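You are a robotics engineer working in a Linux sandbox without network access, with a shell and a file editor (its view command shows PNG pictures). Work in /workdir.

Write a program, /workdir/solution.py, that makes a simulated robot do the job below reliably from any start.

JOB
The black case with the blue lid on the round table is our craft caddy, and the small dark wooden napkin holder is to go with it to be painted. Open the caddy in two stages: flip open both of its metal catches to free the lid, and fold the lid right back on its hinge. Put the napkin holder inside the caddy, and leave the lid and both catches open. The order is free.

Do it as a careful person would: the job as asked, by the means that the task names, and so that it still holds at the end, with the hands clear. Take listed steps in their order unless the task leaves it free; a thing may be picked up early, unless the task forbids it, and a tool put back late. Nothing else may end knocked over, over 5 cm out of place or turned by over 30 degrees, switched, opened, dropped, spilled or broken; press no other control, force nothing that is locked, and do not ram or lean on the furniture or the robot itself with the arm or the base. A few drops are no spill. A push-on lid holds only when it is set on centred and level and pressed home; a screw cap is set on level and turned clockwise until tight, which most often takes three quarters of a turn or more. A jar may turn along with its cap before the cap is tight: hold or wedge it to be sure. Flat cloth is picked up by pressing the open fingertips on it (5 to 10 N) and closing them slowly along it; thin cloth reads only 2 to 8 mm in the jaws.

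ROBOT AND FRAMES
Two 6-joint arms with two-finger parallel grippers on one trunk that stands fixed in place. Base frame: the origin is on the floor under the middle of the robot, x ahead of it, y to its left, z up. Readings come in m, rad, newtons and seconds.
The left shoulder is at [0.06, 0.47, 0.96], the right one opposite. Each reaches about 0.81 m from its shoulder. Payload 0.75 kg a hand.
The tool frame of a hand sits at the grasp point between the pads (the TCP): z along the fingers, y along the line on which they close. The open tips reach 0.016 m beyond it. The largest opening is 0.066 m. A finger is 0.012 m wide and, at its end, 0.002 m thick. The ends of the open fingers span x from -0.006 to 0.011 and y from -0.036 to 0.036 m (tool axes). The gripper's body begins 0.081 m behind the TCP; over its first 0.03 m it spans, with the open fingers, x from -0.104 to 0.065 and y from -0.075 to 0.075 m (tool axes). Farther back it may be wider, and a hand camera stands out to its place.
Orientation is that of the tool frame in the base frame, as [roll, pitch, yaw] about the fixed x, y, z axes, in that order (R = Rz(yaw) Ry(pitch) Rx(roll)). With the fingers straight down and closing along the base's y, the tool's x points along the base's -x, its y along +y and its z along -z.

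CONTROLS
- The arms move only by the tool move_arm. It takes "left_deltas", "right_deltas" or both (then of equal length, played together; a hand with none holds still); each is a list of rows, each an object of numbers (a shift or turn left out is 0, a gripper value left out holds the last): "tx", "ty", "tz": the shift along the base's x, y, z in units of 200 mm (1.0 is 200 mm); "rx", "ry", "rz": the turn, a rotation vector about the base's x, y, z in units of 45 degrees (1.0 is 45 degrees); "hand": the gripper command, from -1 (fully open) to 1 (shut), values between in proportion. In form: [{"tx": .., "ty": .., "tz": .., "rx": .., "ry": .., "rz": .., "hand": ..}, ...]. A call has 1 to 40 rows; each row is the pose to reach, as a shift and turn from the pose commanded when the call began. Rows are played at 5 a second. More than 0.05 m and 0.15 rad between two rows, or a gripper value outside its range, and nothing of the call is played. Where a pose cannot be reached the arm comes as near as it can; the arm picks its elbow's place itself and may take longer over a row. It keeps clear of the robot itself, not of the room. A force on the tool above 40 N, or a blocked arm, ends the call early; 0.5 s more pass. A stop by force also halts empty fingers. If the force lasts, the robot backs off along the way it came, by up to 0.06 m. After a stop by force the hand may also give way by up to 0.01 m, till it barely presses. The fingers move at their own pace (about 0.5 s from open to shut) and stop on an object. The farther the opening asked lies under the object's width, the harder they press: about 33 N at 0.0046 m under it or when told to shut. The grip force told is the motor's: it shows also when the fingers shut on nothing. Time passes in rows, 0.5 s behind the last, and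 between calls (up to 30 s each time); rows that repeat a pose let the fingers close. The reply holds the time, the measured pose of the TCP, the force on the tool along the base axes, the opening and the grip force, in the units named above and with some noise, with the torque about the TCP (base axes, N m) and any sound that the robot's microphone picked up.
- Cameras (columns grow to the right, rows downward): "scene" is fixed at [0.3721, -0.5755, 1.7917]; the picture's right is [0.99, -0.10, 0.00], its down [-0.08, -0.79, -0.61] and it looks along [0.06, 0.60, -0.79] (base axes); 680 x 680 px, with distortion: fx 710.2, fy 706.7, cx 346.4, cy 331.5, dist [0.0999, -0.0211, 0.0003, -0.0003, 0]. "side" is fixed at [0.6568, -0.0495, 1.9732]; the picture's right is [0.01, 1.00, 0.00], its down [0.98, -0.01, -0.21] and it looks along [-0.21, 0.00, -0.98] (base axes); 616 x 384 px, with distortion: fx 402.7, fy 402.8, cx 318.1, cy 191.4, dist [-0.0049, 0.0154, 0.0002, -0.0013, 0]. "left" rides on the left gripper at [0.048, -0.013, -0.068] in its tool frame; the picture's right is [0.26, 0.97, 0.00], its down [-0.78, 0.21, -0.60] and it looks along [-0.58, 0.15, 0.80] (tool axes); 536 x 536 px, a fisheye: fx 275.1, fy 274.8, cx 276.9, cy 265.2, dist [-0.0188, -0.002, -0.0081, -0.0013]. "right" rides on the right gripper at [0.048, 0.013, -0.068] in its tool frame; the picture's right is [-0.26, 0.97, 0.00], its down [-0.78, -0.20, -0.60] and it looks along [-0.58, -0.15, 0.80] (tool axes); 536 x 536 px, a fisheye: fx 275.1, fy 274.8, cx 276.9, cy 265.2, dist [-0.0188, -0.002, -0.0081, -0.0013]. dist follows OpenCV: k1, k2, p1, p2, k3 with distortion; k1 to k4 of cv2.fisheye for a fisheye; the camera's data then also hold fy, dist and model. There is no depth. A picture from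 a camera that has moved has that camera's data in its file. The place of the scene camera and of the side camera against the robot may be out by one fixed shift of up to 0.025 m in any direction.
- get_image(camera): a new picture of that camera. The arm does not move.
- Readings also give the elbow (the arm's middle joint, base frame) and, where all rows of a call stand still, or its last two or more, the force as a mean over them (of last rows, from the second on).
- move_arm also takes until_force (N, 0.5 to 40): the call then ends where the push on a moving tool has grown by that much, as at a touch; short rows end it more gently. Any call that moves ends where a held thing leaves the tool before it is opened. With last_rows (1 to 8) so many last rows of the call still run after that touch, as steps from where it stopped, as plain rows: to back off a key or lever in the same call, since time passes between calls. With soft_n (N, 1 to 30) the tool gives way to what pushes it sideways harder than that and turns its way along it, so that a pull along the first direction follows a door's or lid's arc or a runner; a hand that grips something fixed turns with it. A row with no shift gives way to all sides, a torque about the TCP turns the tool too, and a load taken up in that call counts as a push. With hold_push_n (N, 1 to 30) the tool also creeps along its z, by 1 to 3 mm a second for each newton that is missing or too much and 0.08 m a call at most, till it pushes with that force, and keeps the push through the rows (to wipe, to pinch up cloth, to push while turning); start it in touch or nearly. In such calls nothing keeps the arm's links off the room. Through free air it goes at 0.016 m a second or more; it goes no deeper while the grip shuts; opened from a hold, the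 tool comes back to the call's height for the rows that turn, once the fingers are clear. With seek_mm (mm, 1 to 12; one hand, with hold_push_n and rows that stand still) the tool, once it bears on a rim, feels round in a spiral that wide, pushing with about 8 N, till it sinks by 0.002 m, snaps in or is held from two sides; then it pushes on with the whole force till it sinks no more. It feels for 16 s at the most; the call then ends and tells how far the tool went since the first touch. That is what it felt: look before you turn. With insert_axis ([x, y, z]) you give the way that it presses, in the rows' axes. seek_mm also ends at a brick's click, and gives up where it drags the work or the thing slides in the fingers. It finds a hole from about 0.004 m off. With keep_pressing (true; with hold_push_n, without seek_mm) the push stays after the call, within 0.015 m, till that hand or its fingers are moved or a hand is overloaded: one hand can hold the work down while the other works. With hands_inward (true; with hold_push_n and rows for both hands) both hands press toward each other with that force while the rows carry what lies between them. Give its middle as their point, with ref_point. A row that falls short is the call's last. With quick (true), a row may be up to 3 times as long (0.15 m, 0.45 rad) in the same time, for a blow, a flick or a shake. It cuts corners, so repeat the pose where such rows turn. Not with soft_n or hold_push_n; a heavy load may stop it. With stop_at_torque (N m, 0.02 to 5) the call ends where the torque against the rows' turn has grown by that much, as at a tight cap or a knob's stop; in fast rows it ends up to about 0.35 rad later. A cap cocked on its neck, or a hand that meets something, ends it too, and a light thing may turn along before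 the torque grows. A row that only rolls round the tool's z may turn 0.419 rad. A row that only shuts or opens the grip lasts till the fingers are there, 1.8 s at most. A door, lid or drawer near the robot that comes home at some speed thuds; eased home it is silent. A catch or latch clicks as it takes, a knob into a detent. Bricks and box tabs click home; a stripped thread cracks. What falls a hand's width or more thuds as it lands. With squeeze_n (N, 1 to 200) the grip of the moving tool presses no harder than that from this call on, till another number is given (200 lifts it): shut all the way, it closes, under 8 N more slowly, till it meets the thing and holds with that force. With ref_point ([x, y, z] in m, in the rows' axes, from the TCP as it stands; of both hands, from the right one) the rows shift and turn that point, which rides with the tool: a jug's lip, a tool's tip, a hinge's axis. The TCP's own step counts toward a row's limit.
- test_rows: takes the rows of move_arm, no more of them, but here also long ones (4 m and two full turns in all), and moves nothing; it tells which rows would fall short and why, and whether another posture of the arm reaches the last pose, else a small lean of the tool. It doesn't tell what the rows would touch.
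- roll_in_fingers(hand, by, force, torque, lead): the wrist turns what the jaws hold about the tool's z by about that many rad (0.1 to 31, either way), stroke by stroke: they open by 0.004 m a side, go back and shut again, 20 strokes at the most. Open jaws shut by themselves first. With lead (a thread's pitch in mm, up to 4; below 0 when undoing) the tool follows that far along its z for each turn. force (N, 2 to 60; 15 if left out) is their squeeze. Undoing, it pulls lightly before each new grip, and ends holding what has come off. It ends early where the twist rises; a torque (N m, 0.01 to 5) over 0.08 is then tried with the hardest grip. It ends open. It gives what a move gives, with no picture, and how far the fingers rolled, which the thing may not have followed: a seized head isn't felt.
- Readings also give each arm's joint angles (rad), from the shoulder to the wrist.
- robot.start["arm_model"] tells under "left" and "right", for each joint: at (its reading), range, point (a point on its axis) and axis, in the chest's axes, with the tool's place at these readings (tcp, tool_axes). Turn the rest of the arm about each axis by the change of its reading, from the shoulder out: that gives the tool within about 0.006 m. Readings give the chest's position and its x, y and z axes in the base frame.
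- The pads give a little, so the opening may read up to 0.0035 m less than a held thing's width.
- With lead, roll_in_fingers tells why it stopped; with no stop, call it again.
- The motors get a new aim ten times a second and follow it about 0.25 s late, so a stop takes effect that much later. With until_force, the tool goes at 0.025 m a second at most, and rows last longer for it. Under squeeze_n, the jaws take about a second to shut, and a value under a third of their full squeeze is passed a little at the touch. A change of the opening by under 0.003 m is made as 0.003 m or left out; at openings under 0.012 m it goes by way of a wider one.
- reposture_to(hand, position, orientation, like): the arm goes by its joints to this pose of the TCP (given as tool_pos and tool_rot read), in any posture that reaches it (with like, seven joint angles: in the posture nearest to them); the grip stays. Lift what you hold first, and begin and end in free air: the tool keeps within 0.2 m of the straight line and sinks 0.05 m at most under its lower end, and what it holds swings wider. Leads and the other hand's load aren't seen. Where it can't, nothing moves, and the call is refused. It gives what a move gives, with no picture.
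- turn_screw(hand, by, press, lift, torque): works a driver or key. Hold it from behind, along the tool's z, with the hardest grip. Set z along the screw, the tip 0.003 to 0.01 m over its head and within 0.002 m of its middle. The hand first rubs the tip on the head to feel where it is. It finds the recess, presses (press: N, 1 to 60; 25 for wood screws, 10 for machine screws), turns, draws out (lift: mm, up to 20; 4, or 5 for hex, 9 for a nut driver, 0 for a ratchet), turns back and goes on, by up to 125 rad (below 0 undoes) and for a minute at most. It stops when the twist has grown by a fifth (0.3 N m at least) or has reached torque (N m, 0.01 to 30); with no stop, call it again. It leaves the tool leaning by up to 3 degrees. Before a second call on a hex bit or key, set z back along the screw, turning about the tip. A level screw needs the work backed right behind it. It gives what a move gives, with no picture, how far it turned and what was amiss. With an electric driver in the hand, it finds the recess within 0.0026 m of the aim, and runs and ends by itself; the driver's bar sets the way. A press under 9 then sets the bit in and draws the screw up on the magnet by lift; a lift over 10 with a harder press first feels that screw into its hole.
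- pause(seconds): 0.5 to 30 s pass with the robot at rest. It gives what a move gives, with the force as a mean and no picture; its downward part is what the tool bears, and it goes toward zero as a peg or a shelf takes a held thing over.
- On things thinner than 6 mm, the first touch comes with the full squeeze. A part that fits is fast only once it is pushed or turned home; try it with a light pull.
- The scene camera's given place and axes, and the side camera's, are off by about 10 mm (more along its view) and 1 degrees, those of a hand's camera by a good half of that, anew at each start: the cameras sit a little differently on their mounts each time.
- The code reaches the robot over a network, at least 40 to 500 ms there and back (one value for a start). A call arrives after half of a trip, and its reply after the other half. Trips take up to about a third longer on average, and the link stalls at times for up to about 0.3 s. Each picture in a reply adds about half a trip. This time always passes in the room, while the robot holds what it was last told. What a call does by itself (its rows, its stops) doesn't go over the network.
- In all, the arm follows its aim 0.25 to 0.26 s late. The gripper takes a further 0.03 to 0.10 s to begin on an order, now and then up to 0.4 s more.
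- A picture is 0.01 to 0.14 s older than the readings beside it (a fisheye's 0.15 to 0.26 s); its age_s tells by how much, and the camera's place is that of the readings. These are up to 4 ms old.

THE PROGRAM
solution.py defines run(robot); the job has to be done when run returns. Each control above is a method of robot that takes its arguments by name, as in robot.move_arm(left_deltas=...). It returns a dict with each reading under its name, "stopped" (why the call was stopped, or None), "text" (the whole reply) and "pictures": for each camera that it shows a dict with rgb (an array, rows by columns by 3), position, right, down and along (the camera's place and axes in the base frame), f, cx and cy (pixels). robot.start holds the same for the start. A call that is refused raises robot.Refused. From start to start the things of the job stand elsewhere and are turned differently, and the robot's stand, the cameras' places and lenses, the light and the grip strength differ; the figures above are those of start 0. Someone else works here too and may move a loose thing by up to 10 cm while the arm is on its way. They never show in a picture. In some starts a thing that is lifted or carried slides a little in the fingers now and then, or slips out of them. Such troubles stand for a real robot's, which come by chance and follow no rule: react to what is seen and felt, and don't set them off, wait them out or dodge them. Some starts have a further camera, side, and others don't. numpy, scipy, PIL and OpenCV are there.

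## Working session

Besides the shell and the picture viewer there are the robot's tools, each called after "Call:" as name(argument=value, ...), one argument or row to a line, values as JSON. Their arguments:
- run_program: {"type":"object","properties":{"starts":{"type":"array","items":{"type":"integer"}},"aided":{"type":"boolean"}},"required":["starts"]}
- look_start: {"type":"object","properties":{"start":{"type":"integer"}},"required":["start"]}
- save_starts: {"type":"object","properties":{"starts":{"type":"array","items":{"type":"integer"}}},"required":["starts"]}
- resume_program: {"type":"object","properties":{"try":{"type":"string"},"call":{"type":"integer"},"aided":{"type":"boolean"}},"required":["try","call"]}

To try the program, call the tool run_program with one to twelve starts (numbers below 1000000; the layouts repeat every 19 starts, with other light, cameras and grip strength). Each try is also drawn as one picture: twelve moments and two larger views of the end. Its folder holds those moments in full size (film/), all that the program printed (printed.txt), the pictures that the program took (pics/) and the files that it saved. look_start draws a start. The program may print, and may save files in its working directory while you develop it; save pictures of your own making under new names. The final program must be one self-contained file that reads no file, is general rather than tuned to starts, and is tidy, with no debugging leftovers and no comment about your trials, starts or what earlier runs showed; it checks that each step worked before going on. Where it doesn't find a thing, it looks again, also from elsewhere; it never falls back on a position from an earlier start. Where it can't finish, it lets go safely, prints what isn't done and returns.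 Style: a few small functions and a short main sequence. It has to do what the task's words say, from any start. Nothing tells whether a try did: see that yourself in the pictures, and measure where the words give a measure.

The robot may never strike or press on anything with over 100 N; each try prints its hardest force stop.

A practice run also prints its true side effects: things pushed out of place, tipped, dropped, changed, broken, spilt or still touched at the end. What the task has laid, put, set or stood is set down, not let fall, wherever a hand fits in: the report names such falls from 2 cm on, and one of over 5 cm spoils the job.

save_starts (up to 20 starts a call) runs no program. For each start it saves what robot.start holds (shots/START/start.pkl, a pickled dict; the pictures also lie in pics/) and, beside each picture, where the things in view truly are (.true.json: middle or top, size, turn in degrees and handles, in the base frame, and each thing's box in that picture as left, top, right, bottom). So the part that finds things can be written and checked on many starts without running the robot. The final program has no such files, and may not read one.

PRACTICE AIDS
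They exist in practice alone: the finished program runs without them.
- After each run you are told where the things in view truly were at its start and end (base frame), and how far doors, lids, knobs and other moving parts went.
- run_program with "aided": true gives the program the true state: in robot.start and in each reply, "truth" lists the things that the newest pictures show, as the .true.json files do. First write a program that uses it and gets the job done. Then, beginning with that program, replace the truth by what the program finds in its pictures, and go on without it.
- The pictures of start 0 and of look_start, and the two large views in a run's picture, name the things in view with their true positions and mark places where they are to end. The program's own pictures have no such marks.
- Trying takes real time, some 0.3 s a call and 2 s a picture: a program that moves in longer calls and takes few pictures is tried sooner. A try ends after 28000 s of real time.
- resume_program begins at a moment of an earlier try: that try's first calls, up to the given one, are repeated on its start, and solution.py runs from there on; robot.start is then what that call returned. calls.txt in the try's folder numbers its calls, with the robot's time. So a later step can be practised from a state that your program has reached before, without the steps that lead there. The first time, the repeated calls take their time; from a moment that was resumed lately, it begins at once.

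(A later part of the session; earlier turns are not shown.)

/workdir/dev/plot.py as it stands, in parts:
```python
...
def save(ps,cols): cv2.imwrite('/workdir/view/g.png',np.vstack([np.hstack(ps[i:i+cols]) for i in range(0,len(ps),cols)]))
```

Call:
run_program(
  starts=[611,612,613,614,615,616,617,618,619,620,621,622],
)

```text
start 611: the program ran to its end; ended at 365 s after 145 calls; force stops 0; side effects: none; picture: runs/078_start611/film.png
truly, at the start (base frame, m): left catch of the tool box middle [0.504, -0.229, 0.987], turned to -0.0 degrees (shut 0.0, open 95.0); right catch of the tool box middle [0.723, -0.277, 0.987], turned to -0.0 degrees (shut 0.0, open 95.0); tool box lid middle [0.637, -0.145, 0.997], turned to -0.0 degrees (shut 0.0, open 105.0); napkin holder middle [0.549, 0.182, 0.867], turned -88.0 degrees; tool box middle [0.637, -0.144, 0.891], turned -12.0 degrees
truly, at the end (base frame, m): left catch of the tool box middle [0.475, -0.296, 0.93], turned to 95.0 degrees (shut 0.0, open 95.0); right catch of the tool box middle [0.694, -0.342, 0.93], turned to 95.0 degrees (shut 0.0, open 95.0); tool box lid middle [0.654, 0.013, 1.047], turned to 105.0 degrees (shut 0.0, open 105.0); napkin holder middle [0.621, -0.156, 0.871], turned -176.0 degrees; tool box middle [0.618, -0.158, 0.891], turned -12.0 degrees
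truly, parts that move: left catch of the tool box turns from 0 (shut) to 95 (open) degrees: -0 at the start, -0 to 95 on the way, 95 at the end; right catch of the tool box turns from 0 (shut) to 95 (open) degrees: -0 at the start, -0 to 95 on the way, 95 at the end; tool box lid turns from 0 (shut) to 105 (open) degrees: -0 at the start, -0 to 105 on the way, 105 at the end

start 612: the program ran to its end; ended at 243 s after 110 calls; force stops 0; side effects: none; picture: runs/078_start612/film.png
truly, at the start (base frame, m): left catch of the tool box middle [0.375, -0.217, 0.987], turned to -0.0 degrees (shut 0.0, open 95.0); right catch of the tool box middle [0.568, -0.33, 0.987], turned to -0.0 degrees (shut 0.0, open 95.0); tool box lid middle [0.527, -0.178, 0.997], turned to -0.0 degrees (shut 0.0, open 105.0); napkin holder middle [0.506, 0.264, 0.867], turned -47.0 degrees; tool box middle [0.528, -0.177, 0.891], turned -30.0 degrees; blue reel of thread middle [0.457, -0.4, 0.85], turned 90.0 degrees
truly, at the end (base frame, m): left catch of the tool box middle [0.353, -0.253, 0.93], turned to 95.0 degrees (shut 0.0, open 95.0); right catch of the tool box middle [0.544, -0.37, 0.93], turned to 95.0 degrees (shut 0.0, open 95.0); tool box lid middle [0.626, -0.022, 1.047], turned to 105.0 degrees (shut 0.0, open 105.0); napkin holder middle [0.54, -0.173, 0.871], turned 164.0 degrees; tool box middle [0.535, -0.171, 0.891], turned -32.0 degrees
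truly, parts that move: left catch of the tool box turns from 0 (shut) to 95 (open) degrees: -0 at the start, -0 to 95 on the way, 95 at the end; right catch of the tool box turns from 0 (shut) to 95 (open) degrees: -0 at the start, -0 to 95 on the way, 95 at the end; tool box lid turns from 0 (shut) to 105 (open) degrees: -0 at the start, -0 to 105 on the way, 105 at the end

start 613: the program ran to its end; ended at 375 s after 141 calls; force stops 0; side effects: none; picture: runs/078_start613/film.png
truly, at the start (base frame, m): left catch of the tool box middle [0.622, 0.175, 0.987], turned to -0.0 degrees (shut 0.0, open 95.0); right catch of the tool box middle [0.399, 0.158, 0.987], turned to -0.0 degrees (shut 0.0, open 95.0); tool box lid middle [0.519, 0.056, 0.997], turned to -0.0 degrees (shut 0.0, open 105.0); napkin holder middle [0.48, 0.302, 0.867], turned 37.0 degrees; tool box middle [0.519, 0.055, 0.891], turned -176.0 degrees; blue reel of thread middle [0.464, -0.4, 0.85], turned 90.0 degrees
truly, at the end (base frame, m): left catch of the tool box middle [0.623, 0.198, 0.93], turned to 95.0 degrees (shut 0.0, open 95.0); right catch of the tool box middle [0.4, 0.211, 0.93], turned to 95.0 degrees (shut 0.0, open 95.0); tool box lid middle [0.491, -0.134, 1.047], turned to 105.0 degrees (shut 0.0, open 105.0); napkin holder middle [0.426, 0.087, 0.871], turned 177.0 degrees; tool box middle [0.502, 0.041, 0.891], turned 177.0 degrees
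truly, parts that move: left catch of the tool box turns from 0 (shut) to 95 (open) degrees: -0 at the start, -0 to 95 on the way, 95 at the end; right catch of the tool box turns from 0 (shut) to 95 (open) degrees: -0 at the start, -0 to 95 on the way, 95 at the end; tool box lid turns from 0 (shut) to 105 (open) degrees: -0 at the start, -0 to 105 on the way, 105 at the end

start 614: the program ran to its end; ended at 339 s after 140 calls; force stops 0; side effects: none; picture: runs/078_start614/film.png
truly, at the start (base frame, m): left catch of the tool box middle [0.491, -0.206, 0.987], turned to -0.0 degrees (shut 0.0, open 95.0); right catch of the tool box middle [0.66, -0.353, 0.987], turned to -0.0 degrees (shut 0.0, open 95.0); tool box lid middle [0.648, -0.196, 0.997], turned to -0.0 degrees (shut 0.0, open 105.0); napkin holder middle [0.544, 0.286, 0.867], turned 60.0 degrees; tool box middle [0.649, -0.195, 0.891], turned -41.0 degrees; blue reel of thread middle [0.55, -0.484, 0.85], turned 90.0 degrees
truly, at the end (base frame, m): left catch of the tool box middle [0.441, -0.263, 0.93], turned to 95.0 degrees (shut 0.0, open 95.0); right catch of the tool box middle [0.612, -0.408, 0.93], turned to 95.0 degrees (shut 0.0, open 95.0); tool box lid middle [0.746, -0.077, 1.047], turned to 105.0 degrees (shut 0.0, open 105.0); napkin holder middle [0.651, -0.198, 0.871], turned -10.0 degrees; tool box middle [0.633, -0.211, 0.891], turned -40.0 degrees
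truly, parts that move: left catch of the tool box turns from 0 (shut) to 95 (open) degrees: -0 at the start, -0 to 95 on the way, 95 at the end; right catch of the tool box turns from 0 (shut) to 95 (open) degrees: -0 at the start, -0 to 95 on the way, 95 at the end; tool box lid turns from 0 (shut) to 105 (open) degrees: -0 at the start, -0 to 105 on the way, 105 at the end

start 615: the program ran to its end; ended at 347 s after 156 calls; force stops 0; side effects: none; picture: runs/078_start615/film.png
truly, at the start (base frame, m): left catch of the tool box middle [0.711, -0.17, 0.987], turned to -0.0 degrees (shut 0.0, open 95.0); right catch of the tool box middle [0.49, -0.208, 0.987], turned to -0.0 degrees (shut 0.0, open 95.0); tool box lid middle [0.619, -0.298, 0.997], turned to -0.0 degrees (shut 0.0, open 105.0); napkin holder middle [0.569, 0.132, 0.867], turned -155.0 degrees; tool box middle [0.619, -0.299, 0.891], turned -170.0 degrees; table window left curtain middle [0.603, 0.616, 1.288], slid to 0.0 (shut 0.0, open 0.2)
truly, at the end (base frame, m): left catch of the tool box middle [0.704, -0.121, 0.93], turned to 95.0 degrees (shut 0.0, open 95.0); right catch of the tool box middle [0.483, -0.157, 0.93], turned to 95.0 degrees (shut 0.0, open 95.0); tool box lid middle [0.647, -0.473, 1.047], turned to 105.0 degrees (shut 0.0, open 105.0); napkin holder middle [0.677, -0.291, 0.871], turned 24.0 degrees; tool box middle [0.619, -0.301, 0.891], turned -171.0 degrees; table window left curtain middle [0.603, 0.616, 1.288], slid to 0.0 (shut 0.0, open 0.2)
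truly, parts that move: left catch of the tool box turns from 0 (shut) to 95 (open) degrees: -0 at the start, -0 to 95 on the way, 95 at the end; right catch of the tool box turns from 0 (shut) to 95 (open) degrees: -0 at the start, -0 to 95 on the way, 95 at the end; tool box lid turns from 0 (shut) to 105 (open) degrees: -0 at the start, -0 to 105 on the way, 105 at the end; table window left curtain slides from 0 (shut) to 200 (open) mm: 0 at the start, 0 to 0 on the way, 0 at the end
Setback: the napkin holder has slid in the fingers.

start 616: the program ran to its end; ended at 382 s after 164 calls; force stops 0; side effects: none; picture: runs/078_start616/film.png
truly, at the start (base frame, m): left catch of the tool box middle [0.588, 0.008, 0.987], turned to -0.0 degrees (shut 0.0, open 95.0); right catch of the tool box middle [0.492, -0.195, 0.987], turned to -0.0 degrees (shut 0.0, open 95.0); tool box lid middle [0.64, -0.141, 0.997], turned to -0.0 degrees (shut 0.0, open 105.0); napkin holder middle [0.617, 0.196, 0.867], turned -10.0 degrees; tool box middle [0.641, -0.141, 0.891], turned -115.0 degrees; blue reel of thread middle [0.55, -0.471, 0.85], turned 90.0 degrees
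truly, at the end (base frame, m): left catch of the tool box middle [0.512, 0.021, 0.93], turned to 95.0 degrees (shut 0.0, open 95.0); right catch of the tool box middle [0.418, -0.182, 0.93], turned to 95.0 degrees (shut 0.0, open 95.0); tool box lid middle [0.772, -0.224, 1.047], turned to 105.0 degrees (shut 0.0, open 105.0); napkin holder middle [0.664, -0.087, 0.871], turned -115.0 degrees; tool box middle [0.614, -0.15, 0.891], turned -115.0 degrees
truly, parts that move: left catch of the tool box turns from 0 (shut) to 95 (open) degrees: -0 at the start, -0 to 95 on the way, 95 at the end; right catch of the tool box turns from 0 (shut) to 95 (open) degrees: -0 at the start, -0 to 95 on the way, 95 at the end; tool box lid turns from 0 (shut) to 105 (open) degrees: -0 at the start, -0 to 105 on the way, 105 at the end
Setback: a catch stays shut.
Setback: the napkin holder is not where it was.

start 617: the program ran to its end; ended at 376 s after 151 calls; force stops 1, the hardest at 40 N; side effects: none; picture: runs/078_start617/film.png
truly, at the start (base frame, m): left catch of the tool box middle [0.641, -0.207, 0.987], turned to 0.0 degrees (shut 0.0, open 95.0); right catch of the tool box middle [0.424, -0.151, 0.987], turned to 0.0 degrees (shut 0.0, open 95.0); tool box lid middle [0.505, -0.286, 0.997], turned to -0.0 degrees (shut 0.0, open 105.0); napkin holder middle [0.528, 0.26, 0.867], turned -69.0 degrees; tool box middle [0.505, -0.287, 0.891], turned 166.0 degrees; blue reel of thread middle [0.546, -0.5, 0.85], turned 90.0 degrees; table window left curtain middle [0.603, 0.716, 1.288], slid to 0.0 (shut 0.0, open 0.2)
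truly, at the end (base frame, m): left catch of the tool box middle [0.651, -0.147, 0.93], turned to 95.0 degrees (shut 0.0, open 95.0); right catch of the tool box middle [0.432, -0.1, 0.93], turned to 95.0 degrees (shut 0.0, open 95.0); tool box lid middle [0.471, -0.455, 1.047], turned to 105.0 degrees (shut 0.0, open 105.0); napkin holder middle [0.513, -0.265, 0.871], turned 168.0 degrees; tool box middle [0.507, -0.284, 0.891], turned 168.0 degrees; table window left curtain middle [0.603, 0.716, 1.288], slid to 0.0 (shut 0.0, open 0.2)
truly, parts that move: left catch of the tool box turns from 0 (shut) to 95 (open) degrees: 0 at the start, 0 to 95 on the way, 95 at the end; right catch of the tool box turns from 0 (shut) to 95 (open) degrees: 0 at the start, 0 to 95 on the way, 95 at the end; tool box lid turns from 0 (shut) to 105 (open) degrees: -0 at the start, -0 to 105 on the way, 105 at the end; table window left curtain slides from 0 (shut) to 200 (open) mm: 0 at the start, 0 to 0 on the way, 0 at the end

start 618: the program ran to its end; ended at 332 s after 147 calls; force stops 0; side effects: none; picture: runs/078_start618/film.png
truly, at the start (base frame, m): left catch of the tool box middle [0.45, -0.17, 0.987], turned to -0.0 degrees (shut 0.0, open 95.0); right catch of the tool box middle [0.674, -0.163, 0.987], turned to -0.0 degrees (shut 0.0, open 95.0); tool box lid middle [0.558, -0.056, 0.997], turned to -0.0 degrees (shut 0.0, open 105.0); napkin holder middle [0.529, 0.391, 0.867], turned -44.0 degrees; tool box middle [0.558, -0.055, 0.891], turned 2.0 degrees; blue reel of thread middle [0.468, -0.3, 0.85], turned 90.0 degrees
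truly, at the end (base frame, m): left catch of the tool box middle [0.433, -0.243, 0.93], turned to 95.0 degrees (shut 0.0, open 95.0); right catch of the tool box middle [0.657, -0.233, 0.93], turned to 95.0 degrees (shut 0.0, open 95.0); tool box lid middle [0.53, 0.101, 1.047], turned to 105.0 degrees (shut 0.0, open 105.0); napkin holder middle [0.611, -0.049, 0.871], turned -176.0 degrees; tool box middle [0.537, -0.074, 0.891], turned 3.0 degrees
truly, parts that move: left catch of the tool box turns from 0 (shut) to 95 (open) degrees: -0 at the start, -0 to 95 on the way, 95 at the end; right catch of the tool box turns from 0 (shut) to 95 (open) degrees: -0 at the start, -0 to 95 on the way, 95 at the end; tool box lid turns from 0 (shut) to 105 (open) degrees: -0 at the start, -0 to 105 on the way, 105 at the end

start 619: the program ran to its end; ended at 307 s after 147 calls; force stops 0; side effects: none; picture: runs/078_start619/film.png
truly, at the start (base frame, m): left catch of the tool box middle [0.526, 0.053, 0.987], turned to -0.0 degrees (shut 0.0, open 95.0); right catch of the tool box middle [0.364, -0.102, 0.987], turned to -0.0 degrees (shut 0.0, open 95.0); tool box lid middle [0.521, -0.104, 0.997], turned to -0.0 degrees (shut 0.0, open 105.0); napkin holder middle [0.541, 0.234, 0.867], turned -49.0 degrees; tool box middle [0.522, -0.105, 0.891], turned -136.0 degrees; blue reel of thread middle [0.5, -0.469, 0.85], turned 90.0 degrees
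truly, at the end (base frame, m): left catch of the tool box middle [0.534, 0.093, 0.93], turned to 95.0 degrees (shut 0.0, open 95.0); right catch of the tool box middle [0.342, -0.023, 0.93], turned to 95.0 degrees (shut 0.0, open 95.0); tool box lid middle [0.614, -0.255, 1.047], turned to 105.0 degrees (shut 0.0, open 105.0); napkin holder middle [0.588, -0.066, 0.871], turned -134.0 degrees; tool box middle [0.523, -0.106, 0.891], turned -149.0 degrees
truly, parts that move: left catch of the tool box turns from 0 (shut) to 95 (open) degrees: -0 at the start, -0 to 95 on the way, 95 at the end; right catch of the tool box turns from 0 (shut) to 95 (open) degrees: -0 at the start, -0 to 95 on the way, 95 at the end; tool box lid turns from 0 (shut) to 105 (open) degrees: -0 at the start, -0 to 105 on the way, 105 at the end

start 620: the program ran to its end; ended at 251 s after 106 calls; force stops 0; side effects: none; picture: runs/078_start620/film.png
truly, at the start (base frame, m): left catch of the tool box middle [0.412, 0.116, 0.987], turned to -0.0 degrees (shut 0.0, open 95.0); right catch of the tool box middle [0.369, -0.104, 0.987], turned to -0.0 degrees (shut 0.0, open 95.0); tool box lid middle [0.499, -0.016, 0.997], turned to -0.0 degrees (shut 0.0, open 105.0); napkin holder middle [0.484, 0.289, 0.867], turned 15.0 degrees; tool box middle [0.5, -0.016, 0.891], turned -101.0 degrees; blue reel of thread middle [0.461, -0.4, 0.85], turned 90.0 degrees
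truly, at the end (base frame, m): left catch of the tool box middle [0.367, 0.127, 0.93], turned to 95.0 degrees (shut 0.0, open 95.0); right catch of the tool box middle [0.325, -0.093, 0.93], turned to 95.0 degrees (shut 0.0, open 95.0); tool box lid middle [0.679, -0.046, 1.047], turned to 105.0 degrees (shut 0.0, open 105.0); napkin holder middle [0.531, -0.02, 0.871], turned -71.0 degrees; tool box middle [0.508, -0.014, 0.891], turned -101.0 degrees
truly, parts that move: left catch of the tool box turns from 0 (shut) to 95 (open) degrees: -0 at the start, -0 to 95 on the way, 95 at the end; right catch of the tool box turns from 0 (shut) to 95 (open) degrees: -0 at the start, -0 to 95 on the way, 95 at the end; tool box lid turns from 0 (shut) to 105 (open) degrees: -0 at the start, -0 to 105 on the way, 105 at the end

start 621: the program ran to its end; ended at 314 s after 144 calls; force stops 0; side effects: none; picture: runs/078_start621/film.png
truly, at the start (base frame, m): left catch of the tool box middle [0.384, 0.051, 0.987], turned to -0.0 degrees (shut 0.0, open 95.0); right catch of the tool box middle [0.508, -0.136, 0.987], turned to -0.0 degrees (shut 0.0, open 95.0); tool box lid middle [0.538, 0.018, 0.997], turned to -0.0 degrees (shut 0.0, open 105.0); napkin holder middle [0.569, 0.329, 0.867], turned 118.0 degrees; tool box middle [0.539, 0.019, 0.891], turned -56.0 degrees; blue reel of thread middle [0.5, -0.325, 0.85], turned 90.0 degrees
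truly, at the end (base frame, m): left catch of the tool box middle [0.319, 0.063, 0.93], turned to 95.0 degrees (shut 0.0, open 95.0); right catch of the tool box middle [0.4, -0.146, 0.93], turned to 95.0 degrees (shut 0.0, open 95.0); tool box lid middle [0.676, 0.081, 1.047], turned to 105.0 degrees (shut 0.0, open 105.0); napkin holder middle [0.535, 0.021, 0.871], turned 112.0 degrees; tool box middle [0.513, 0.018, 0.891], turned -69.0 degrees
truly, parts that move: left catch of the tool box turns from 0 (shut) to 95 (open) degrees: -0 at the start, -0 to 95 on the way, 95 at the end; right catch of the tool box turns from 0 (shut) to 95 (open) degrees: -0 at the start, -0 to 95 on the way, 95 at the end; tool box lid turns from 0 (shut) to 105 (open) degrees: -0 at the start, -0 to 105 on the way, 105 at the end
Setback: the napkin holder is not where it was.

start 622: the program ran to its end; ended at 369 s after 141 calls; force stops 0; side effects: none; picture: runs/078_start622/film.png
truly, at the start (base frame, m): left catch of the tool box middle [0.395, -0.038, 0.987], turned to -0.0 degrees (shut 0.0, open 95.0); right catch of the tool box middle [0.617, -0.01, 0.987], turned to -0.0 degrees (shut 0.0, open 95.0); tool box lid middle [0.492, 0.086, 0.997], turned to -0.0 degrees (shut 0.0, open 105.0); napkin holder middle [0.573, 0.325, 0.867], turned -168.0 degrees; tool box middle [0.492, 0.087, 0.891], turned 7.0 degrees; blue reel of thread middle [0.5, -0.369, 0.85], turned 90.0 degrees
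truly, at the end (base frame, m): left catch of the tool box middle [0.402, -0.089, 0.93], turned to 95.0 degrees (shut 0.0, open 95.0); right catch of the tool box middle [0.622, -0.048, 0.93], turned to 95.0 degrees (shut 0.0, open 95.0); tool box lid middle [0.449, 0.265, 1.047], turned to 105.0 degrees (shut 0.0, open 105.0); napkin holder middle [0.454, 0.11, 0.871], turned -139.0 degrees; tool box middle [0.481, 0.093, 0.891], turned 11.0 degrees
truly, parts that move: left catch of the tool box turns from 0 (shut) to 95 (open) degrees: -0 at the start, -0 to 95 on the way, 95 at the end; right catch of the tool box turns from 0 (shut) to 95 (open) degrees: -0 at the start, -0 to 95 on the way, 95 at the end; tool box lid turns from 0 (shut) to 105 (open) degrees: -0 at the start, -0 to 105 on the way, 105 at the end
```

Call:
run_program(
  starts=[623,624,625,626,627,628,629,630,631,632,633,634],
)

```text
start 623: the program ran to its end; ended at 390 s after 149 calls; force stops 0; side effects: none; picture: runs/079_start623/film.png
truly, at the start (base frame, m): left catch of the tool box middle [0.52, -0.121, 0.987], turned to -0.0 degrees (shut 0.0, open 95.0); right catch of the tool box middle [0.533, -0.345, 0.987], turned to -0.0 degrees (shut 0.0, open 95.0); tool box lid middle [0.637, -0.226, 0.997], turned to -0.0 degrees (shut 0.0, open 105.0); napkin holder middle [0.423, 0.143, 0.867], turned 110.0 degrees; tool box middle [0.638, -0.226, 0.891], turned -87.0 degrees; blue reel of thread middle [0.5, -0.564, 0.85], turned 90.0 degrees; table window left curtain middle [0.603, 0.716, 1.288], slid to 0.0 (shut 0.0, open 0.2)
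truly, at the end (base frame, m): left catch of the tool box middle [0.436, -0.124, 0.93], turned to 95.0 degrees (shut 0.0, open 95.0); right catch of the tool box middle [0.453, -0.348, 0.93], turned to 95.0 degrees (shut 0.0, open 95.0); tool box lid middle [0.783, -0.211, 1.047], turned to 105.0 degrees (shut 0.0, open 105.0); napkin holder middle [0.606, -0.151, 0.871], turned 78.0 degrees; tool box middle [0.608, -0.224, 0.891], turned -86.0 degrees; table window left curtain middle [0.603, 0.716, 1.288], slid to 0.0 (shut 0.0, open 0.2)
truly, parts that move: left catch of the tool box turns from 0 (shut) to 95 (open) degrees: -0 at the start, -0 to 95 on the way, 95 at the end; right catch of the tool box turns from 0 (shut) to 95 (open) degrees: -0 at the start, -0 to 95 on the way, 95 at the end; tool box lid turns from 0 (shut) to 105 (open) degrees: -0 at the start, -0 to 105 on the way, 105 at the end; table window left curtain slides from 0 (shut) to 200 (open) mm: 0 at the start, 0 to 0 on the way, 0 at the end
Setback: a catch stays shut.

start 624: the program ran to its end; ended at 328 s after 145 calls; force stops 0; side effects: none; picture: runs/079_start624/film.png
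truly, at the start (base frame, m): left catch of the tool box middle [0.601, -0.047, 0.987], turned to -0.0 degrees (shut 0.0, open 95.0); right catch of the tool box middle [0.378, -0.056, 0.987], turned to -0.0 degrees (shut 0.0, open 95.0); tool box lid middle [0.494, -0.162, 0.997], turned to -0.0 degrees (shut 0.0, open 105.0); napkin holder middle [0.548, 0.33, 0.867], turned 4.0 degrees; tool box middle [0.494, -0.163, 0.891], turned -178.0 degrees; blue reel of thread middle [0.5, -0.415, 0.85], turned 90.0 degrees
truly, at the end (base frame, m): left catch of the tool box middle [0.604, 0.002, 0.93], turned to 95.0 degrees (shut 0.0, open 95.0); right catch of the tool box middle [0.38, -0.006, 0.93], turned to 95.0 degrees (shut 0.0, open 95.0); tool box lid middle [0.503, -0.341, 1.047], turned to 105.0 degrees (shut 0.0, open 105.0); napkin holder middle [0.503, -0.186, 0.871], turned -178.0 degrees; tool box middle [0.497, -0.166, 0.891], turned -178.0 degrees
truly, parts that move: left catch of the tool box turns from 0 (shut) to 95 (open) degrees: -0 at the start, -0 to 95 on the way, 95 at the end; right catch of the tool box turns from 0 (shut) to 95 (open) degrees: -0 at the start, -0 to 95 on the way, 95 at the end; tool box lid turns from 0 (shut) to 105 (open) degrees: -0 at the start, -0 to 105 on the way, 105 at the end

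start 625: the program ran to its end; ended at 353 s after 144 calls; force stops 0; side effects: none; picture: runs/079_start625/film.png
truly, at the start (base frame, m): left catch of the tool box middle [0.684, 0.144, 0.987], turned to -0.0 degrees (shut 0.0, open 95.0); right catch of the tool box middle [0.462, 0.111, 0.987], turned to -0.0 degrees (shut 0.0, open 95.0); tool box lid middle [0.589, 0.018, 0.997], turned to -0.0 degrees (shut 0.0, open 105.0); napkin holder middle [0.491, 0.253, 0.867], turned 178.0 degrees; tool box middle [0.589, 0.017, 0.891], turned -172.0 degrees; blue reel of thread middle [0.5, -0.429, 0.85], turned 90.0 degrees; table window left curtain middle [0.603, 0.716, 1.288], slid to 0.0 (shut 0.0, open 0.2)
truly, at the end (base frame, m): left catch of the tool box middle [0.702, 0.186, 0.93], turned to 95.0 degrees (shut 0.0, open 95.0); right catch of the tool box middle [0.478, 0.201, 0.93], turned to 95.0 degrees (shut 0.0, open 95.0); tool box lid middle [0.567, -0.145, 1.047], turned to 105.0 degrees (shut 0.0, open 105.0); napkin holder middle [0.522, 0.012, 0.871], turned 176.0 degrees; tool box middle [0.579, 0.029, 0.891], turned 176.0 degrees; table window left curtain middle [0.603, 0.716, 1.288], slid to 0.0 (shut 0.0, open 0.2)
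truly, parts that move: left catch of the tool box turns from 0 (shut) to 95 (open) degrees: -0 at the start, -0 to 95 on the way, 95 at the end; right catch of the tool box turns from 0 (shut) to 95 (open) degrees: -0 at the start, -0 to 95 on the way, 95 at the end; tool box lid turns from 0 (shut) to 105 (open) degrees: -0 at the start, -0 to 105 on the way, 105 at the end; table window left curtain slides from 0 (shut) to 200 (open) mm: 0 at the start, 0 to 0 on the way, 0 at the end

start 626: the program ran to its end; ended at 317 s after 147 calls; force stops 0; side effects: none; picture: runs/079_start626/film.png
truly, at the start (base frame, m): left catch of the tool box middle [0.621, 0.055, 0.987], turned to -0.0 degrees (shut 0.0, open 95.0); right catch of the tool box middle [0.454, -0.095, 0.987], turned to -0.0 degrees (shut 0.0, open 95.0); tool box lid middle [0.611, -0.102, 0.997], turned to -0.0 degrees (shut 0.0, open 105.0); napkin holder middle [0.475, 0.3, 0.867], turned 103.0 degrees; tool box middle [0.612, -0.103, 0.891], turned -138.0 degrees; blue reel of thread middle [0.5, -0.429, 0.85], turned 90.0 degrees
truly, at the end (base frame, m): left catch of the tool box middle [0.607, 0.091, 0.93], turned to 95.0 degrees (shut 0.0, open 95.0); right catch of the tool box middle [0.41, -0.015, 0.93], turned to 95.0 degrees (shut 0.0, open 95.0); tool box lid middle [0.669, -0.26, 1.047], turned to 105.0 degrees (shut 0.0, open 105.0); napkin holder middle [0.6, -0.123, 0.871], turned 28.0 degrees; tool box middle [0.586, -0.106, 0.891], turned -152.0 degrees
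truly, parts that move: left catch of the tool box turns from 0 (shut) to 95 (open) degrees: -0 at the start, -0 to 95 on the way, 95 at the end; right catch of the tool box turns from 0 (shut) to 95 (open) degrees: -0 at the start, -0 to 95 on the way, 95 at the end; tool box lid turns from 0 (shut) to 105 (open) degrees: -0 at the start, -0 to 105 on the way, 105 at the end

start 627: the program ran to its end; ended at 321 s after 136 calls; force stops 0; side effects: none; picture: runs/079_start627/film.png
truly, at the start (base frame, m): left catch of the tool box middle [0.378, -0.231, 0.987], turned to -0.0 degrees (shut 0.0, open 95.0); right catch of the tool box middle [0.594, -0.289, 0.987], turned to -0.0 degrees (shut 0.0, open 95.0); tool box lid middle [0.515, -0.153, 0.997], turned to -0.0 degrees (shut 0.0, open 105.0); napkin holder middle [0.511, 0.102, 0.867], turned -57.0 degrees; tool box middle [0.515, -0.152, 0.891], turned -15.0 degrees; blue reel of thread middle [0.5, -0.522, 0.85], turned 90.0 degrees
truly, at the end (base frame, m): left catch of the tool box middle [0.367, -0.274, 0.93], turned to 95.0 degrees (shut 0.0, open 95.0); right catch of the tool box middle [0.581, -0.339, 0.93], turned to 95.0 degrees (shut 0.0, open 95.0); tool box lid middle [0.572, 0.018, 1.047], turned to 105.0 degrees (shut 0.0, open 105.0); napkin holder middle [0.59, -0.187, 0.871], turned 163.0 degrees; tool box middle [0.522, -0.149, 0.891], turned -17.0 degrees
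truly, parts that move: left catch of the tool box turns from 0 (shut) to 95 (open) degrees: -0 at the start, -0 to 95 on the way, 95 at the end; right catch of the tool box turns from 0 (shut) to 95 (open) degrees: -0 at the start, -0 to 95 on the way, 95 at the end; tool box lid turns from 0 (shut) to 105 (open) degrees: -0 at the start, -0 to 105 on the way, 105 at the end
Setback: a catch stays shut.

start 628: the program ran to its end; ended at 317 s after 129 calls; force stops 0; side effects: none; picture: runs/079_start628/film.png
truly, at the start (base frame, m): left catch of the tool box middle [0.399, -0.153, 0.987], turned to -0.0 degrees (shut 0.0, open 95.0); right catch of the tool box middle [0.62, -0.189, 0.987], turned to -0.0 degrees (shut 0.0, open 95.0); tool box lid middle [0.527, -0.062, 0.997], turned to -0.0 degrees (shut 0.0, open 105.0); napkin holder middle [0.563, 0.248, 0.867], turned -100.0 degrees; tool box middle [0.527, -0.061, 0.891], turned -9.0 degrees
truly, at the end (base frame, m): left catch of the tool box middle [0.365, -0.208, 0.93], turned to 95.0 degrees (shut 0.0, open 95.0); right catch of the tool box middle [0.587, -0.242, 0.93], turned to 95.0 degrees (shut 0.0, open 95.0); tool box lid middle [0.527, 0.11, 1.047], turned to 105.0 degrees (shut 0.0, open 105.0); napkin holder middle [0.479, -0.06, 0.871], turned -24.0 degrees; tool box middle [0.5, -0.063, 0.891], turned -9.0 degrees
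truly, parts that move: left catch of the tool box turns from 0 (shut) to 95 (open) degrees: -0 at the start, -0 to 95 on the way, 95 at the end; right catch of the tool box turns from 0 (shut) to 95 (open) degrees: -0 at the start, -0 to 95 on the way, 95 at the end; tool box lid turns from 0 (shut) to 105 (open) degrees: -0 at the start, -0 to 105 on the way, 105 at the end

start 629: the program ran to its end; ended at 344 s after 151 calls; force stops 0; side effects: none; picture: runs/079_start629/film.png
truly, at the start (base frame, m): left catch of the tool box middle [0.562, 0.134, 0.987], turned to -0.0 degrees (shut 0.0, open 95.0); right catch of the tool box middle [0.352, 0.055, 0.987], turned to -0.0 degrees (shut 0.0, open 95.0); tool box lid middle [0.496, -0.009, 0.997], turned to -0.0 degrees (shut 0.0, open 105.0); napkin holder middle [0.516, 0.269, 0.867], turned -104.0 degrees; tool box middle [0.496, -0.01, 0.891], turned -159.0 degrees; blue reel of thread middle [0.5, -0.378, 0.85], turned 90.0 degrees
truly, at the end (base frame, m): left catch of the tool box middle [0.519, 0.191, 0.93], turned to 95.0 degrees (shut 0.0, open 95.0); right catch of the tool box middle [0.309, 0.114, 0.93], turned to 95.0 degrees (shut 0.0, open 95.0); tool box lid middle [0.531, -0.166, 1.047], turned to 105.0 degrees (shut 0.0, open 105.0); napkin holder middle [0.48, -0.024, 0.871], turned -9.0 degrees; tool box middle [0.471, -0.002, 0.891], turned -160.0 degrees
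truly, parts that move: left catch of the tool box turns from 0 (shut) to 95 (open) degrees: -0 at the start, -0 to 95 on the way, 95 at the end; right catch of the tool box turns from 0 (shut) to 95 (open) degrees: -0 at the start, -0 to 95 on the way, 95 at the end; tool box lid turns from 0 (shut) to 105 (open) degrees: -0 at the start, -0 to 105 on the way, 105 at the end

start 630: the program ran to its end; ended at 368 s after 144 calls; force stops 0; side effects: none; picture: runs/079_start630/film.png
truly, at the start (base frame, m): left catch of the tool box middle [0.504, -0.229, 0.987], turned to -0.0 degrees (shut 0.0, open 95.0); right catch of the tool box middle [0.723, -0.277, 0.987], turned to -0.0 degrees (shut 0.0, open 95.0); tool box lid middle [0.637, -0.145, 0.997], turned to -0.0 degrees (shut 0.0, open 105.0); napkin holder middle [0.549, 0.182, 0.867], turned -88.0 degrees; tool box middle [0.637, -0.144, 0.891], turned -12.0 degrees
truly, at the end (base frame, m): left catch of the tool box middle [0.478, -0.301, 0.93], turned to 95.0 degrees (shut 0.0, open 95.0); right catch of the tool box middle [0.699, -0.341, 0.93], turned to 95.0 degrees (shut 0.0, open 95.0); tool box lid middle [0.649, 0.013, 1.047], turned to 105.0 degrees (shut 0.0, open 105.0); napkin holder middle [0.619, -0.155, 0.871], turned -175.0 degrees; tool box middle [0.618, -0.159, 0.891], turned -10.0 degrees
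truly, parts that move: left catch of the tool box turns from 0 (shut) to 95 (open) degrees: -0 at the start, -0 to 95 on the way, 95 at the end; right catch of the tool box turns from 0 (shut) to 95 (open) degrees: -0 at the start, -0 to 95 on the way, 95 at the end; tool box lid turns from 0 (shut) to 105 (open) degrees: -0 at the start, -0 to 105 on the way, 105 at the end
Setback: the napkin holder has slid in the fingers.

start 631: the program ran to its end; ended at 383 s after 143 calls; force stops 0; side effects: none; picture: runs/079_start631/film.png
truly, at the start (base frame, m): left catch of the tool box middle [0.375, -0.217, 0.987], turned to -0.0 degrees (shut 0.0, open 95.0); right catch of the tool box middle [0.568, -0.33, 0.987], turned to -0.0 degrees (shut 0.0, open 95.0); tool box lid middle [0.527, -0.178, 0.997], turned to -0.0 degrees (shut 0.0, open 105.0); napkin holder middle [0.506, 0.264, 0.867], turned -47.0 degrees; tool box middle [0.528, -0.177, 0.891], turned -30.0 degrees; blue reel of thread middle [0.457, -0.4, 0.85], turned 90.0 degrees
truly, at the end (base frame, m): left catch of the tool box middle [0.364, -0.248, 0.93], turned to 95.0 degrees (shut 0.0, open 95.0); right catch of the tool box middle [0.557, -0.362, 0.93], turned to 95.0 degrees (shut 0.0, open 95.0); tool box lid middle [0.633, -0.014, 1.047], turned to 105.0 degrees (shut 0.0, open 105.0); napkin holder middle [0.555, -0.165, 0.871], turned 165.0 degrees; tool box middle [0.544, -0.164, 0.891], turned -31.0 degrees
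truly, parts that move: left catch of the tool box turns from 0 (shut) to 95 (open) degrees: -0 at the start, -0 to 95 on the way, 95 at the end; right catch of the tool box turns from 0 (shut) to 95 (open) degrees: -0 at the start, -0 to 95 on the way, 95 at the end; tool box lid turns from 0 (shut) to 105 (open) degrees: -0 at the start, -0 to 105 on the way, 105 at the end
Setback: the napkin holder slipped out of the fingers.

start 632: the program ran to its end; ended at 304 s after 136 calls; force stops 0; side effects: none; picture: runs/079_start632/film.png
truly, at the start (base frame, m): left catch of the tool box middle [0.622, 0.175, 0.987], turned to -0.0 degrees (shut 0.0, open 95.0); right catch of the tool box middle [0.399, 0.158, 0.987], turned to -0.0 degrees (shut 0.0, open 95.0); tool box lid middle [0.519, 0.056, 0.997], turned to -0.0 degrees (shut 0.0, open 105.0); napkin holder middle [0.48, 0.302, 0.867], turned 37.0 degrees; tool box middle [0.519, 0.055, 0.891], turned -176.0 degrees; blue reel of thread middle [0.464, -0.4, 0.85], turned 90.0 degrees
truly, at the end (base frame, m): left catch of the tool box middle [0.631, 0.193, 0.93], turned to 95.0 degrees (shut 0.0, open 95.0); right catch of the tool box middle [0.408, 0.215, 0.93], turned to 95.0 degrees (shut 0.0, open 95.0); tool box lid middle [0.486, -0.133, 1.047], turned to 105.0 degrees (shut 0.0, open 105.0); napkin holder middle [0.455, 0.064, 0.871], turned 174.0 degrees; tool box middle [0.503, 0.04, 0.891], turned 174.0 degrees
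truly, parts that move: left catch of the tool box turns from 0 (shut) to 95 (open) degrees: -0 at the start, -0 to 95 on the way, 95 at the end; right catch of the tool box turns from 0 (shut) to 95 (open) degrees: -0 at the start, -0 to 95 on the way, 95 at the end; tool box lid turns from 0 (shut) to 105 (open) degrees: -0 at the start, -0 to 105 on the way, 105 at the end

start 633: the program ran to its end; ended at 342 s after 143 calls; force stops 0; side effects: none; picture: runs/079_start633/film.png
truly, at the start (base frame, m): left catch of the tool box middle [0.491, -0.206, 0.987], turned to -0.0 degrees (shut 0.0, open 95.0); right catch of the tool box middle [0.66, -0.353, 0.987], turned to -0.0 degrees (shut 0.0, open 95.0); tool box lid middle [0.648, -0.196, 0.997], turned to -0.0 degrees (shut 0.0, open 105.0); napkin holder middle [0.544, 0.286, 0.867], turned 60.0 degrees; tool box middle [0.649, -0.195, 0.891], turned -41.0 degrees; blue reel of thread middle [0.55, -0.484, 0.85], turned 90.0 degrees
truly, at the end (base frame, m): left catch of the tool box middle [0.433, -0.252, 0.93], turned to 95.0 degrees (shut 0.0, open 95.0); right catch of the tool box middle [0.603, -0.397, 0.93], turned to 95.0 degrees (shut 0.0, open 95.0); tool box lid middle [0.739, -0.067, 1.047], turned to 105.0 degrees (shut 0.0, open 105.0); napkin holder middle [0.643, -0.183, 0.871], turned 169.0 degrees; tool box middle [0.625, -0.2, 0.891], turned -41.0 degrees
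truly, parts that move: left catch of the tool box turns from 0 (shut) to 95 (open) degrees: -0 at the start, -0 to 95 on the way, 95 at the end; right catch of the tool box turns from 0 (shut) to 95 (open) degrees: -0 at the start, -0 to 95 on the way, 95 at the end; tool box lid turns from 0 (shut) to 105 (open) degrees: -0 at the start, -0 to 105 on the way, 105 at the end

start 634: the program ran to its end; ended at 348 s after 150 calls; force stops 0; side effects: none; picture: runs/079_start634/film.png
truly, at the start (base frame, m): left catch of the tool box middle [0.711, -0.17, 0.987], turned to -0.0 degrees (shut 0.0, open 95.0); right catch of the tool box middle [0.49, -0.208, 0.987], turned to -0.0 degrees (shut 0.0, open 95.0); tool box lid middle [0.619, -0.298, 0.997], turned to -0.0 degrees (shut 0.0, open 105.0); napkin holder middle [0.569, 0.132, 0.867], turned -155.0 degrees; tool box middle [0.619, -0.299, 0.891], turned -170.0 degrees; table window left curtain middle [0.603, 0.616, 1.288], slid to 0.0 (shut 0.0, open 0.2)
truly, at the end (base frame, m): left catch of the tool box middle [0.706, -0.122, 0.93], turned to 95.0 degrees (shut 0.0, open 95.0); right catch of the tool box middle [0.485, -0.156, 0.93], turned to 95.0 degrees (shut 0.0, open 95.0); tool box lid middle [0.646, -0.474, 1.047], turned to 105.0 degrees (shut 0.0, open 105.0); napkin holder middle [0.7, -0.289, 0.871], turned 24.0 degrees; tool box middle [0.62, -0.301, 0.891], turned -171.0 degrees
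truly, parts that move: left catch of the tool box turns from 0 (shut) to 95 (open) degrees: -0 at the start, -0 to 95 on the way, 95 at the end; right catch of the tool box turns from 0 (shut) to 95 (open) degrees: -0 at the start, -0 to 95 on the way, 95 at the end; tool box lid turns from 0 (shut) to 105 (open) degrees: -0 at the start, -0 to 105 on the way, 105 at the end; table window left curtain slides from 0 (shut) to 200 (open) mm: 0 at the start, 0 to 0 on the way, 0 at the end
```

View /workdir/runs/079_start631/film.png

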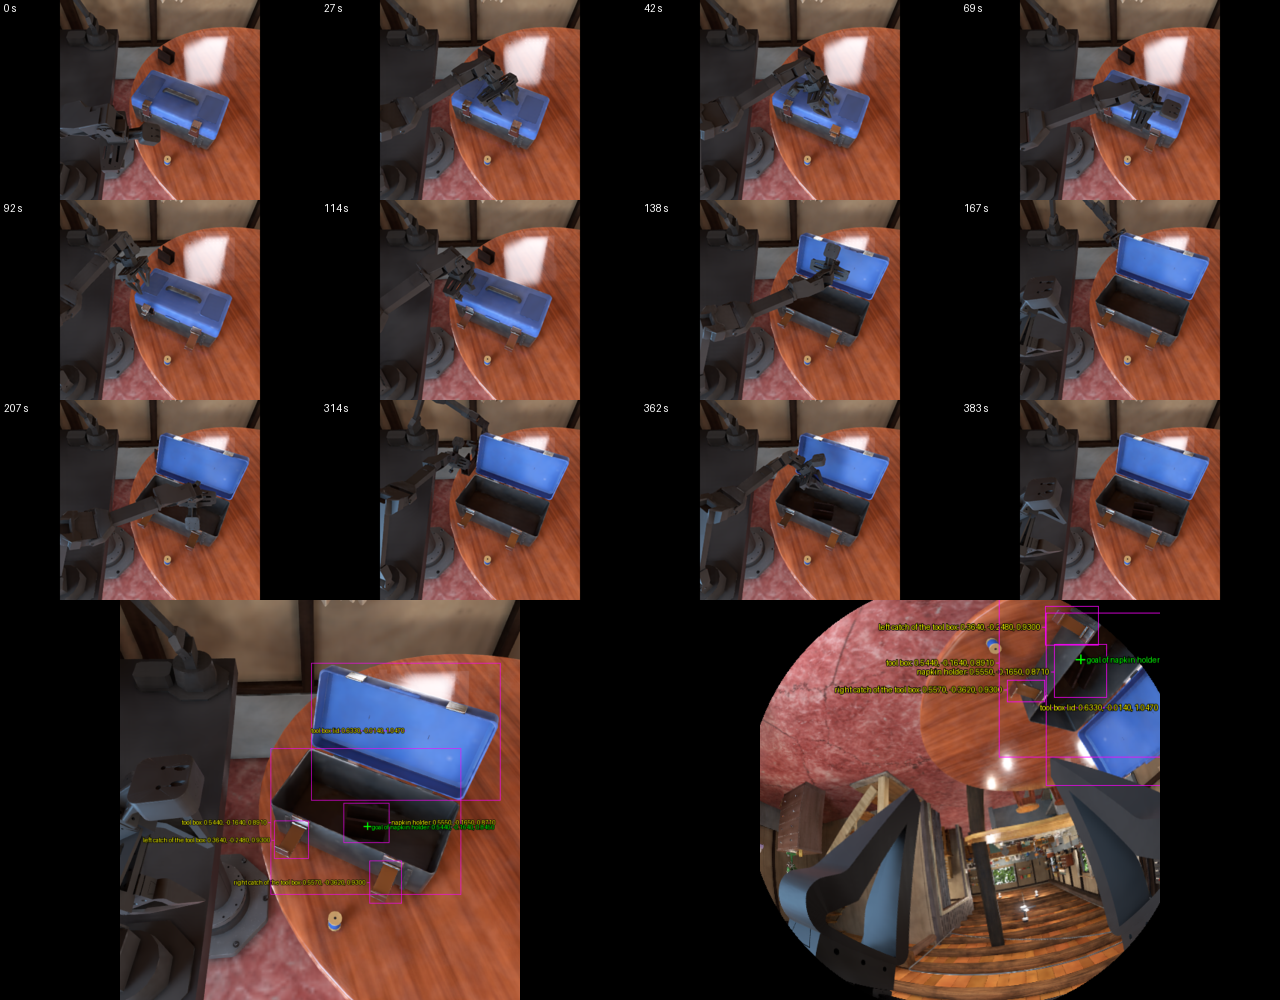

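```bash
cd /workdir && cmp solution.py final_075.py && echo same; ls runs/079_start631; for d in runs/075_* runs/077_* runs/078_* runs/079_*; do if [ -s $d/printed.txt ]; then echo "$d: $(sort $d/printed.txt | uniq -c | tr '\n' ';' | tr -s ' ')"; fi; done; echo; grep -n "open(\|pickle\|imwrite\|truth\|np.save\|np.load" solution.py; echo; tail -75 runs/079_start631/calls.txt | cut -c1-150
```

```text
same
calls.txt
film
film.png
pics
printed.txt
solution.py
runs/075_start594:  1 Setback: the napkin holder slipped out of the fingers.;
runs/075_start595:  1 Setback: the napkin holder has slid in the fingers.;
runs/075_start596:  2 Setback: the right arm is blocked.;
runs/077_start604:  1 Setback: a catch stays shut.;
runs/077_start605:  1 Setback: the napkin holder is not where it was.;
runs/077_start607:  1 Setback: a catch stays shut.; 1 Setback: the napkin holder has slid in the fingers.;
runs/077_start609:  1 Setback: a catch stays shut.;
runs/077_start610:  1 Setback: a catch stays shut.;
runs/078_start615:  1 Setback: the napkin holder has slid in the fingers.;
runs/078_start616:  1 Setback: a catch stays shut.; 1 Setback: the napkin holder is not where it was.;
runs/078_start621:  1 Setback: the napkin holder is not where it was.;
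runs/079_start623:  1 Setback: a catch stays shut.;
runs/079_start627:  1 Setback: a catch stays shut.;
runs/079_start630:  1 Setback: the napkin holder has slid in the fingers.;
runs/079_start631:  1 Setback: the napkin holder slipped out of the fingers.;


69 145.4 s get_image
70 145.8 s get_image
71 146.4 s get_image
72 147.1 s get_image
73 147.7 s get_image
74 157.0 s move_arm
75 157.3 s get_image
76 161.3 s move_arm
77 161.6 s get_image
78 165.2 s move_arm
79 166.7 s move_arm
80 168.3 s move_arm
81 169.8 s move_arm
82 171.6 s move_arm
83 171.9 s get_image
84 178.6 s move_arm
85 178.9 s get_image
86 182.9 s move_arm
87 183.9 s reposture_to
88 188.1 s move_arm
89 194.0 s move_arm
90 194.3 s get_image
91 207.2 s move_arm
92 207.4 s get_image
93 222.1 s move_arm
94 222.4 s get_image
95 228.7 s move_arm
96 228.9 s get_image
97 243.6 s get_image
98 252.1 s move_arm
99 252.4 s get_image
100 271.6 s move_arm
101 271.9 s get_image
102 275.4 s move_arm
103 275.6 s get_image
104 278.9 s move_arm
105 280.4 s move_arm
106 282.0 s move_arm
107 283.5 s move_arm
108 285.3 s move_arm
109 285.6 s get_image
110 297.4 s move_arm
111 297.6 s get_image
112 306.3 s move_arm
113 306.6 s get_image
114 309.8 s move_arm
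115 310.9 s move_arm
116 312.1 s move_arm
117 313.9 s move_arm
118 315.4 s move_arm
119 317.0 s move_arm
120 318.6 s move_arm
121 320.5 s move_arm
122 320.8 s get_image
123 325.9 s move_arm
124 330.0 s move_arm
125 339.7 s move_arm
126 342.2 s move_arm
127 342.5 s get_image
128 343.1 s get_image
129 345.9 s get_image
130 348.5 s move_arm
131 349.7 s move_arm
132 352.1 s move_arm
133 353.2 s move_arm
134 353.5 s get_image
135 357.4 s move_arm
136 359.1 s move_arm
137 361.7 s move_arm
138 363.6 s move_arm
139 368.6 s move_arm
140 368.9 s get_image
141 376.5 s get_image
142 377.1 s get_image
143 383.4 s move_arm
```

```bash
cd /workdir && ls runs/079_start631/pics | grep png | awk -F_ '$1>=75 && $1<=110' | tr '\n' ' '; echo; ls runs/075_start594/pics | grep png | tail -32 | tr '\n' ' '
python - <<'E'
from PIL import Image, ImageDraw
import glob,os
def hand(d,lo,hi):
    return [p for p in sorted(glob.glob(d+'/pics/*.png')) if lo<=int(os.path.basename(p).split('_')[0])<=hi and ('left' in p or 'right' in p)]
a=hand('runs/079_start631',0,999)[-16:]
b=hand('runs/075_start594',0,999)[-16:]
W=200
im=Image.new('RGB',(W*8,W*4))
for k,ps in enumerate((a,b)):
    for i,p in enumerate(ps):
        t=Image.open(p).convert('RGB').resize((W,W)); ImageDraw.Draw(t).text((2,2),os.path.basename(p),fill='yellow')
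        im.paste(t,((i%8)*W,(i//8+2*k)*W))
im.save('dev/slips.png')
E
```

```text
075_right.png 081_scene.png 082_side.png 083_scene.png 084_scene.png 085_scene.png 086_side.png 089_left.png 091_left.png 098_left.png 101_scene.png 107_right.png 110_right.png 
082_left.png 083_scene.png 084_scene.png 087_scene.png 088_left.png 097_scene.png 101_scene.png 106_scene.png 107_left.png 113_scene.png 114_side.png 115_scene.png 116_scene.png 117_scene.png 119_left.png 121_left.png 128_left.png 130_scene.png 136_left.png 138_left.png 141_scene.png 143_left.png 146_left.png 148_left.png 154_left.png 157_scene.png 158_left.png 159_left.png 163_left.png 170_left.png 171_scene.png 172_scene.png 
```

View /workdir/dev/slips.png

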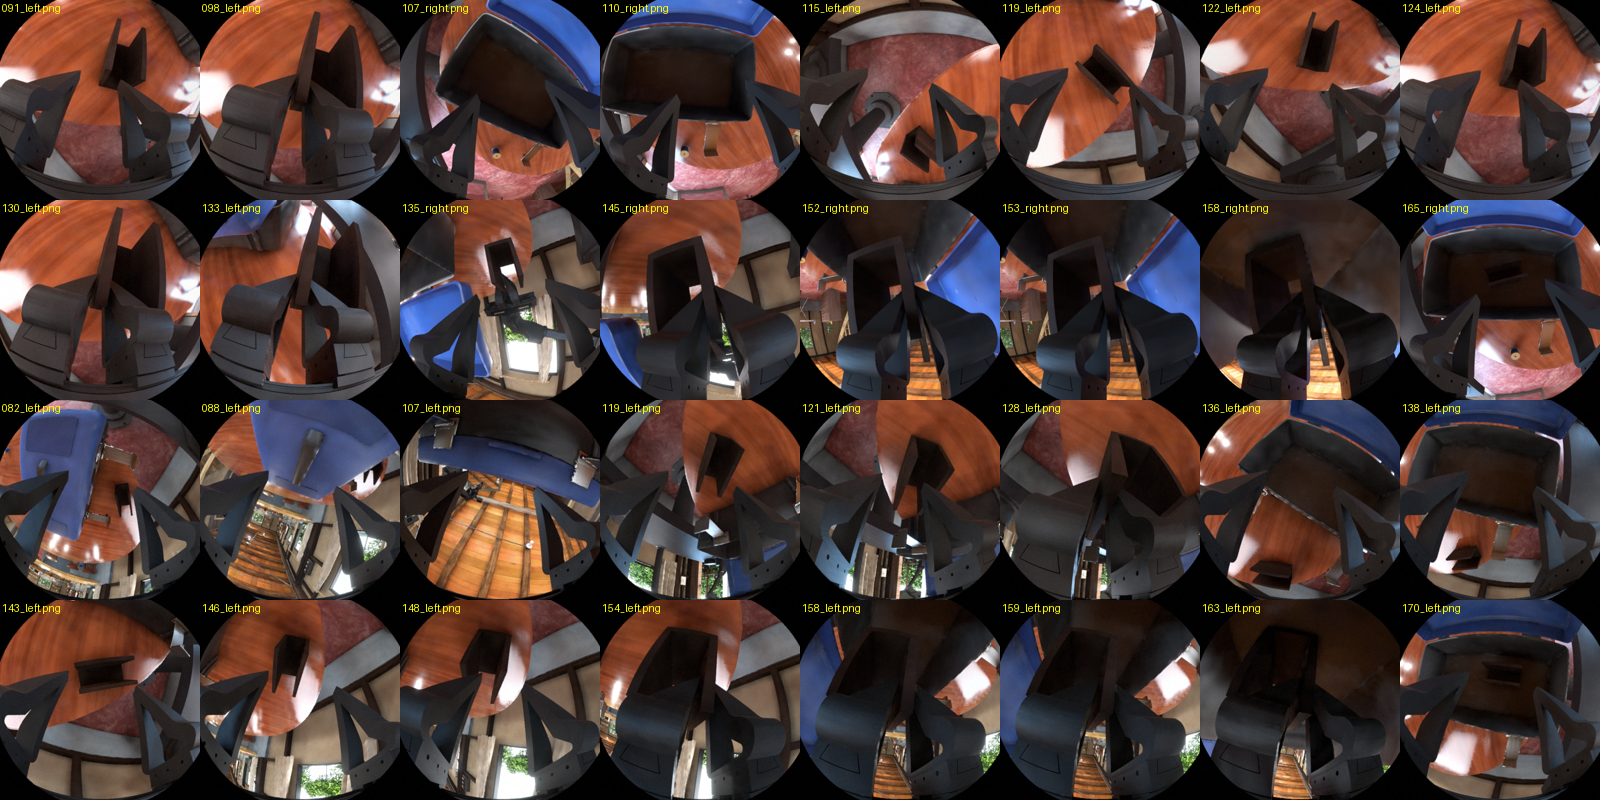

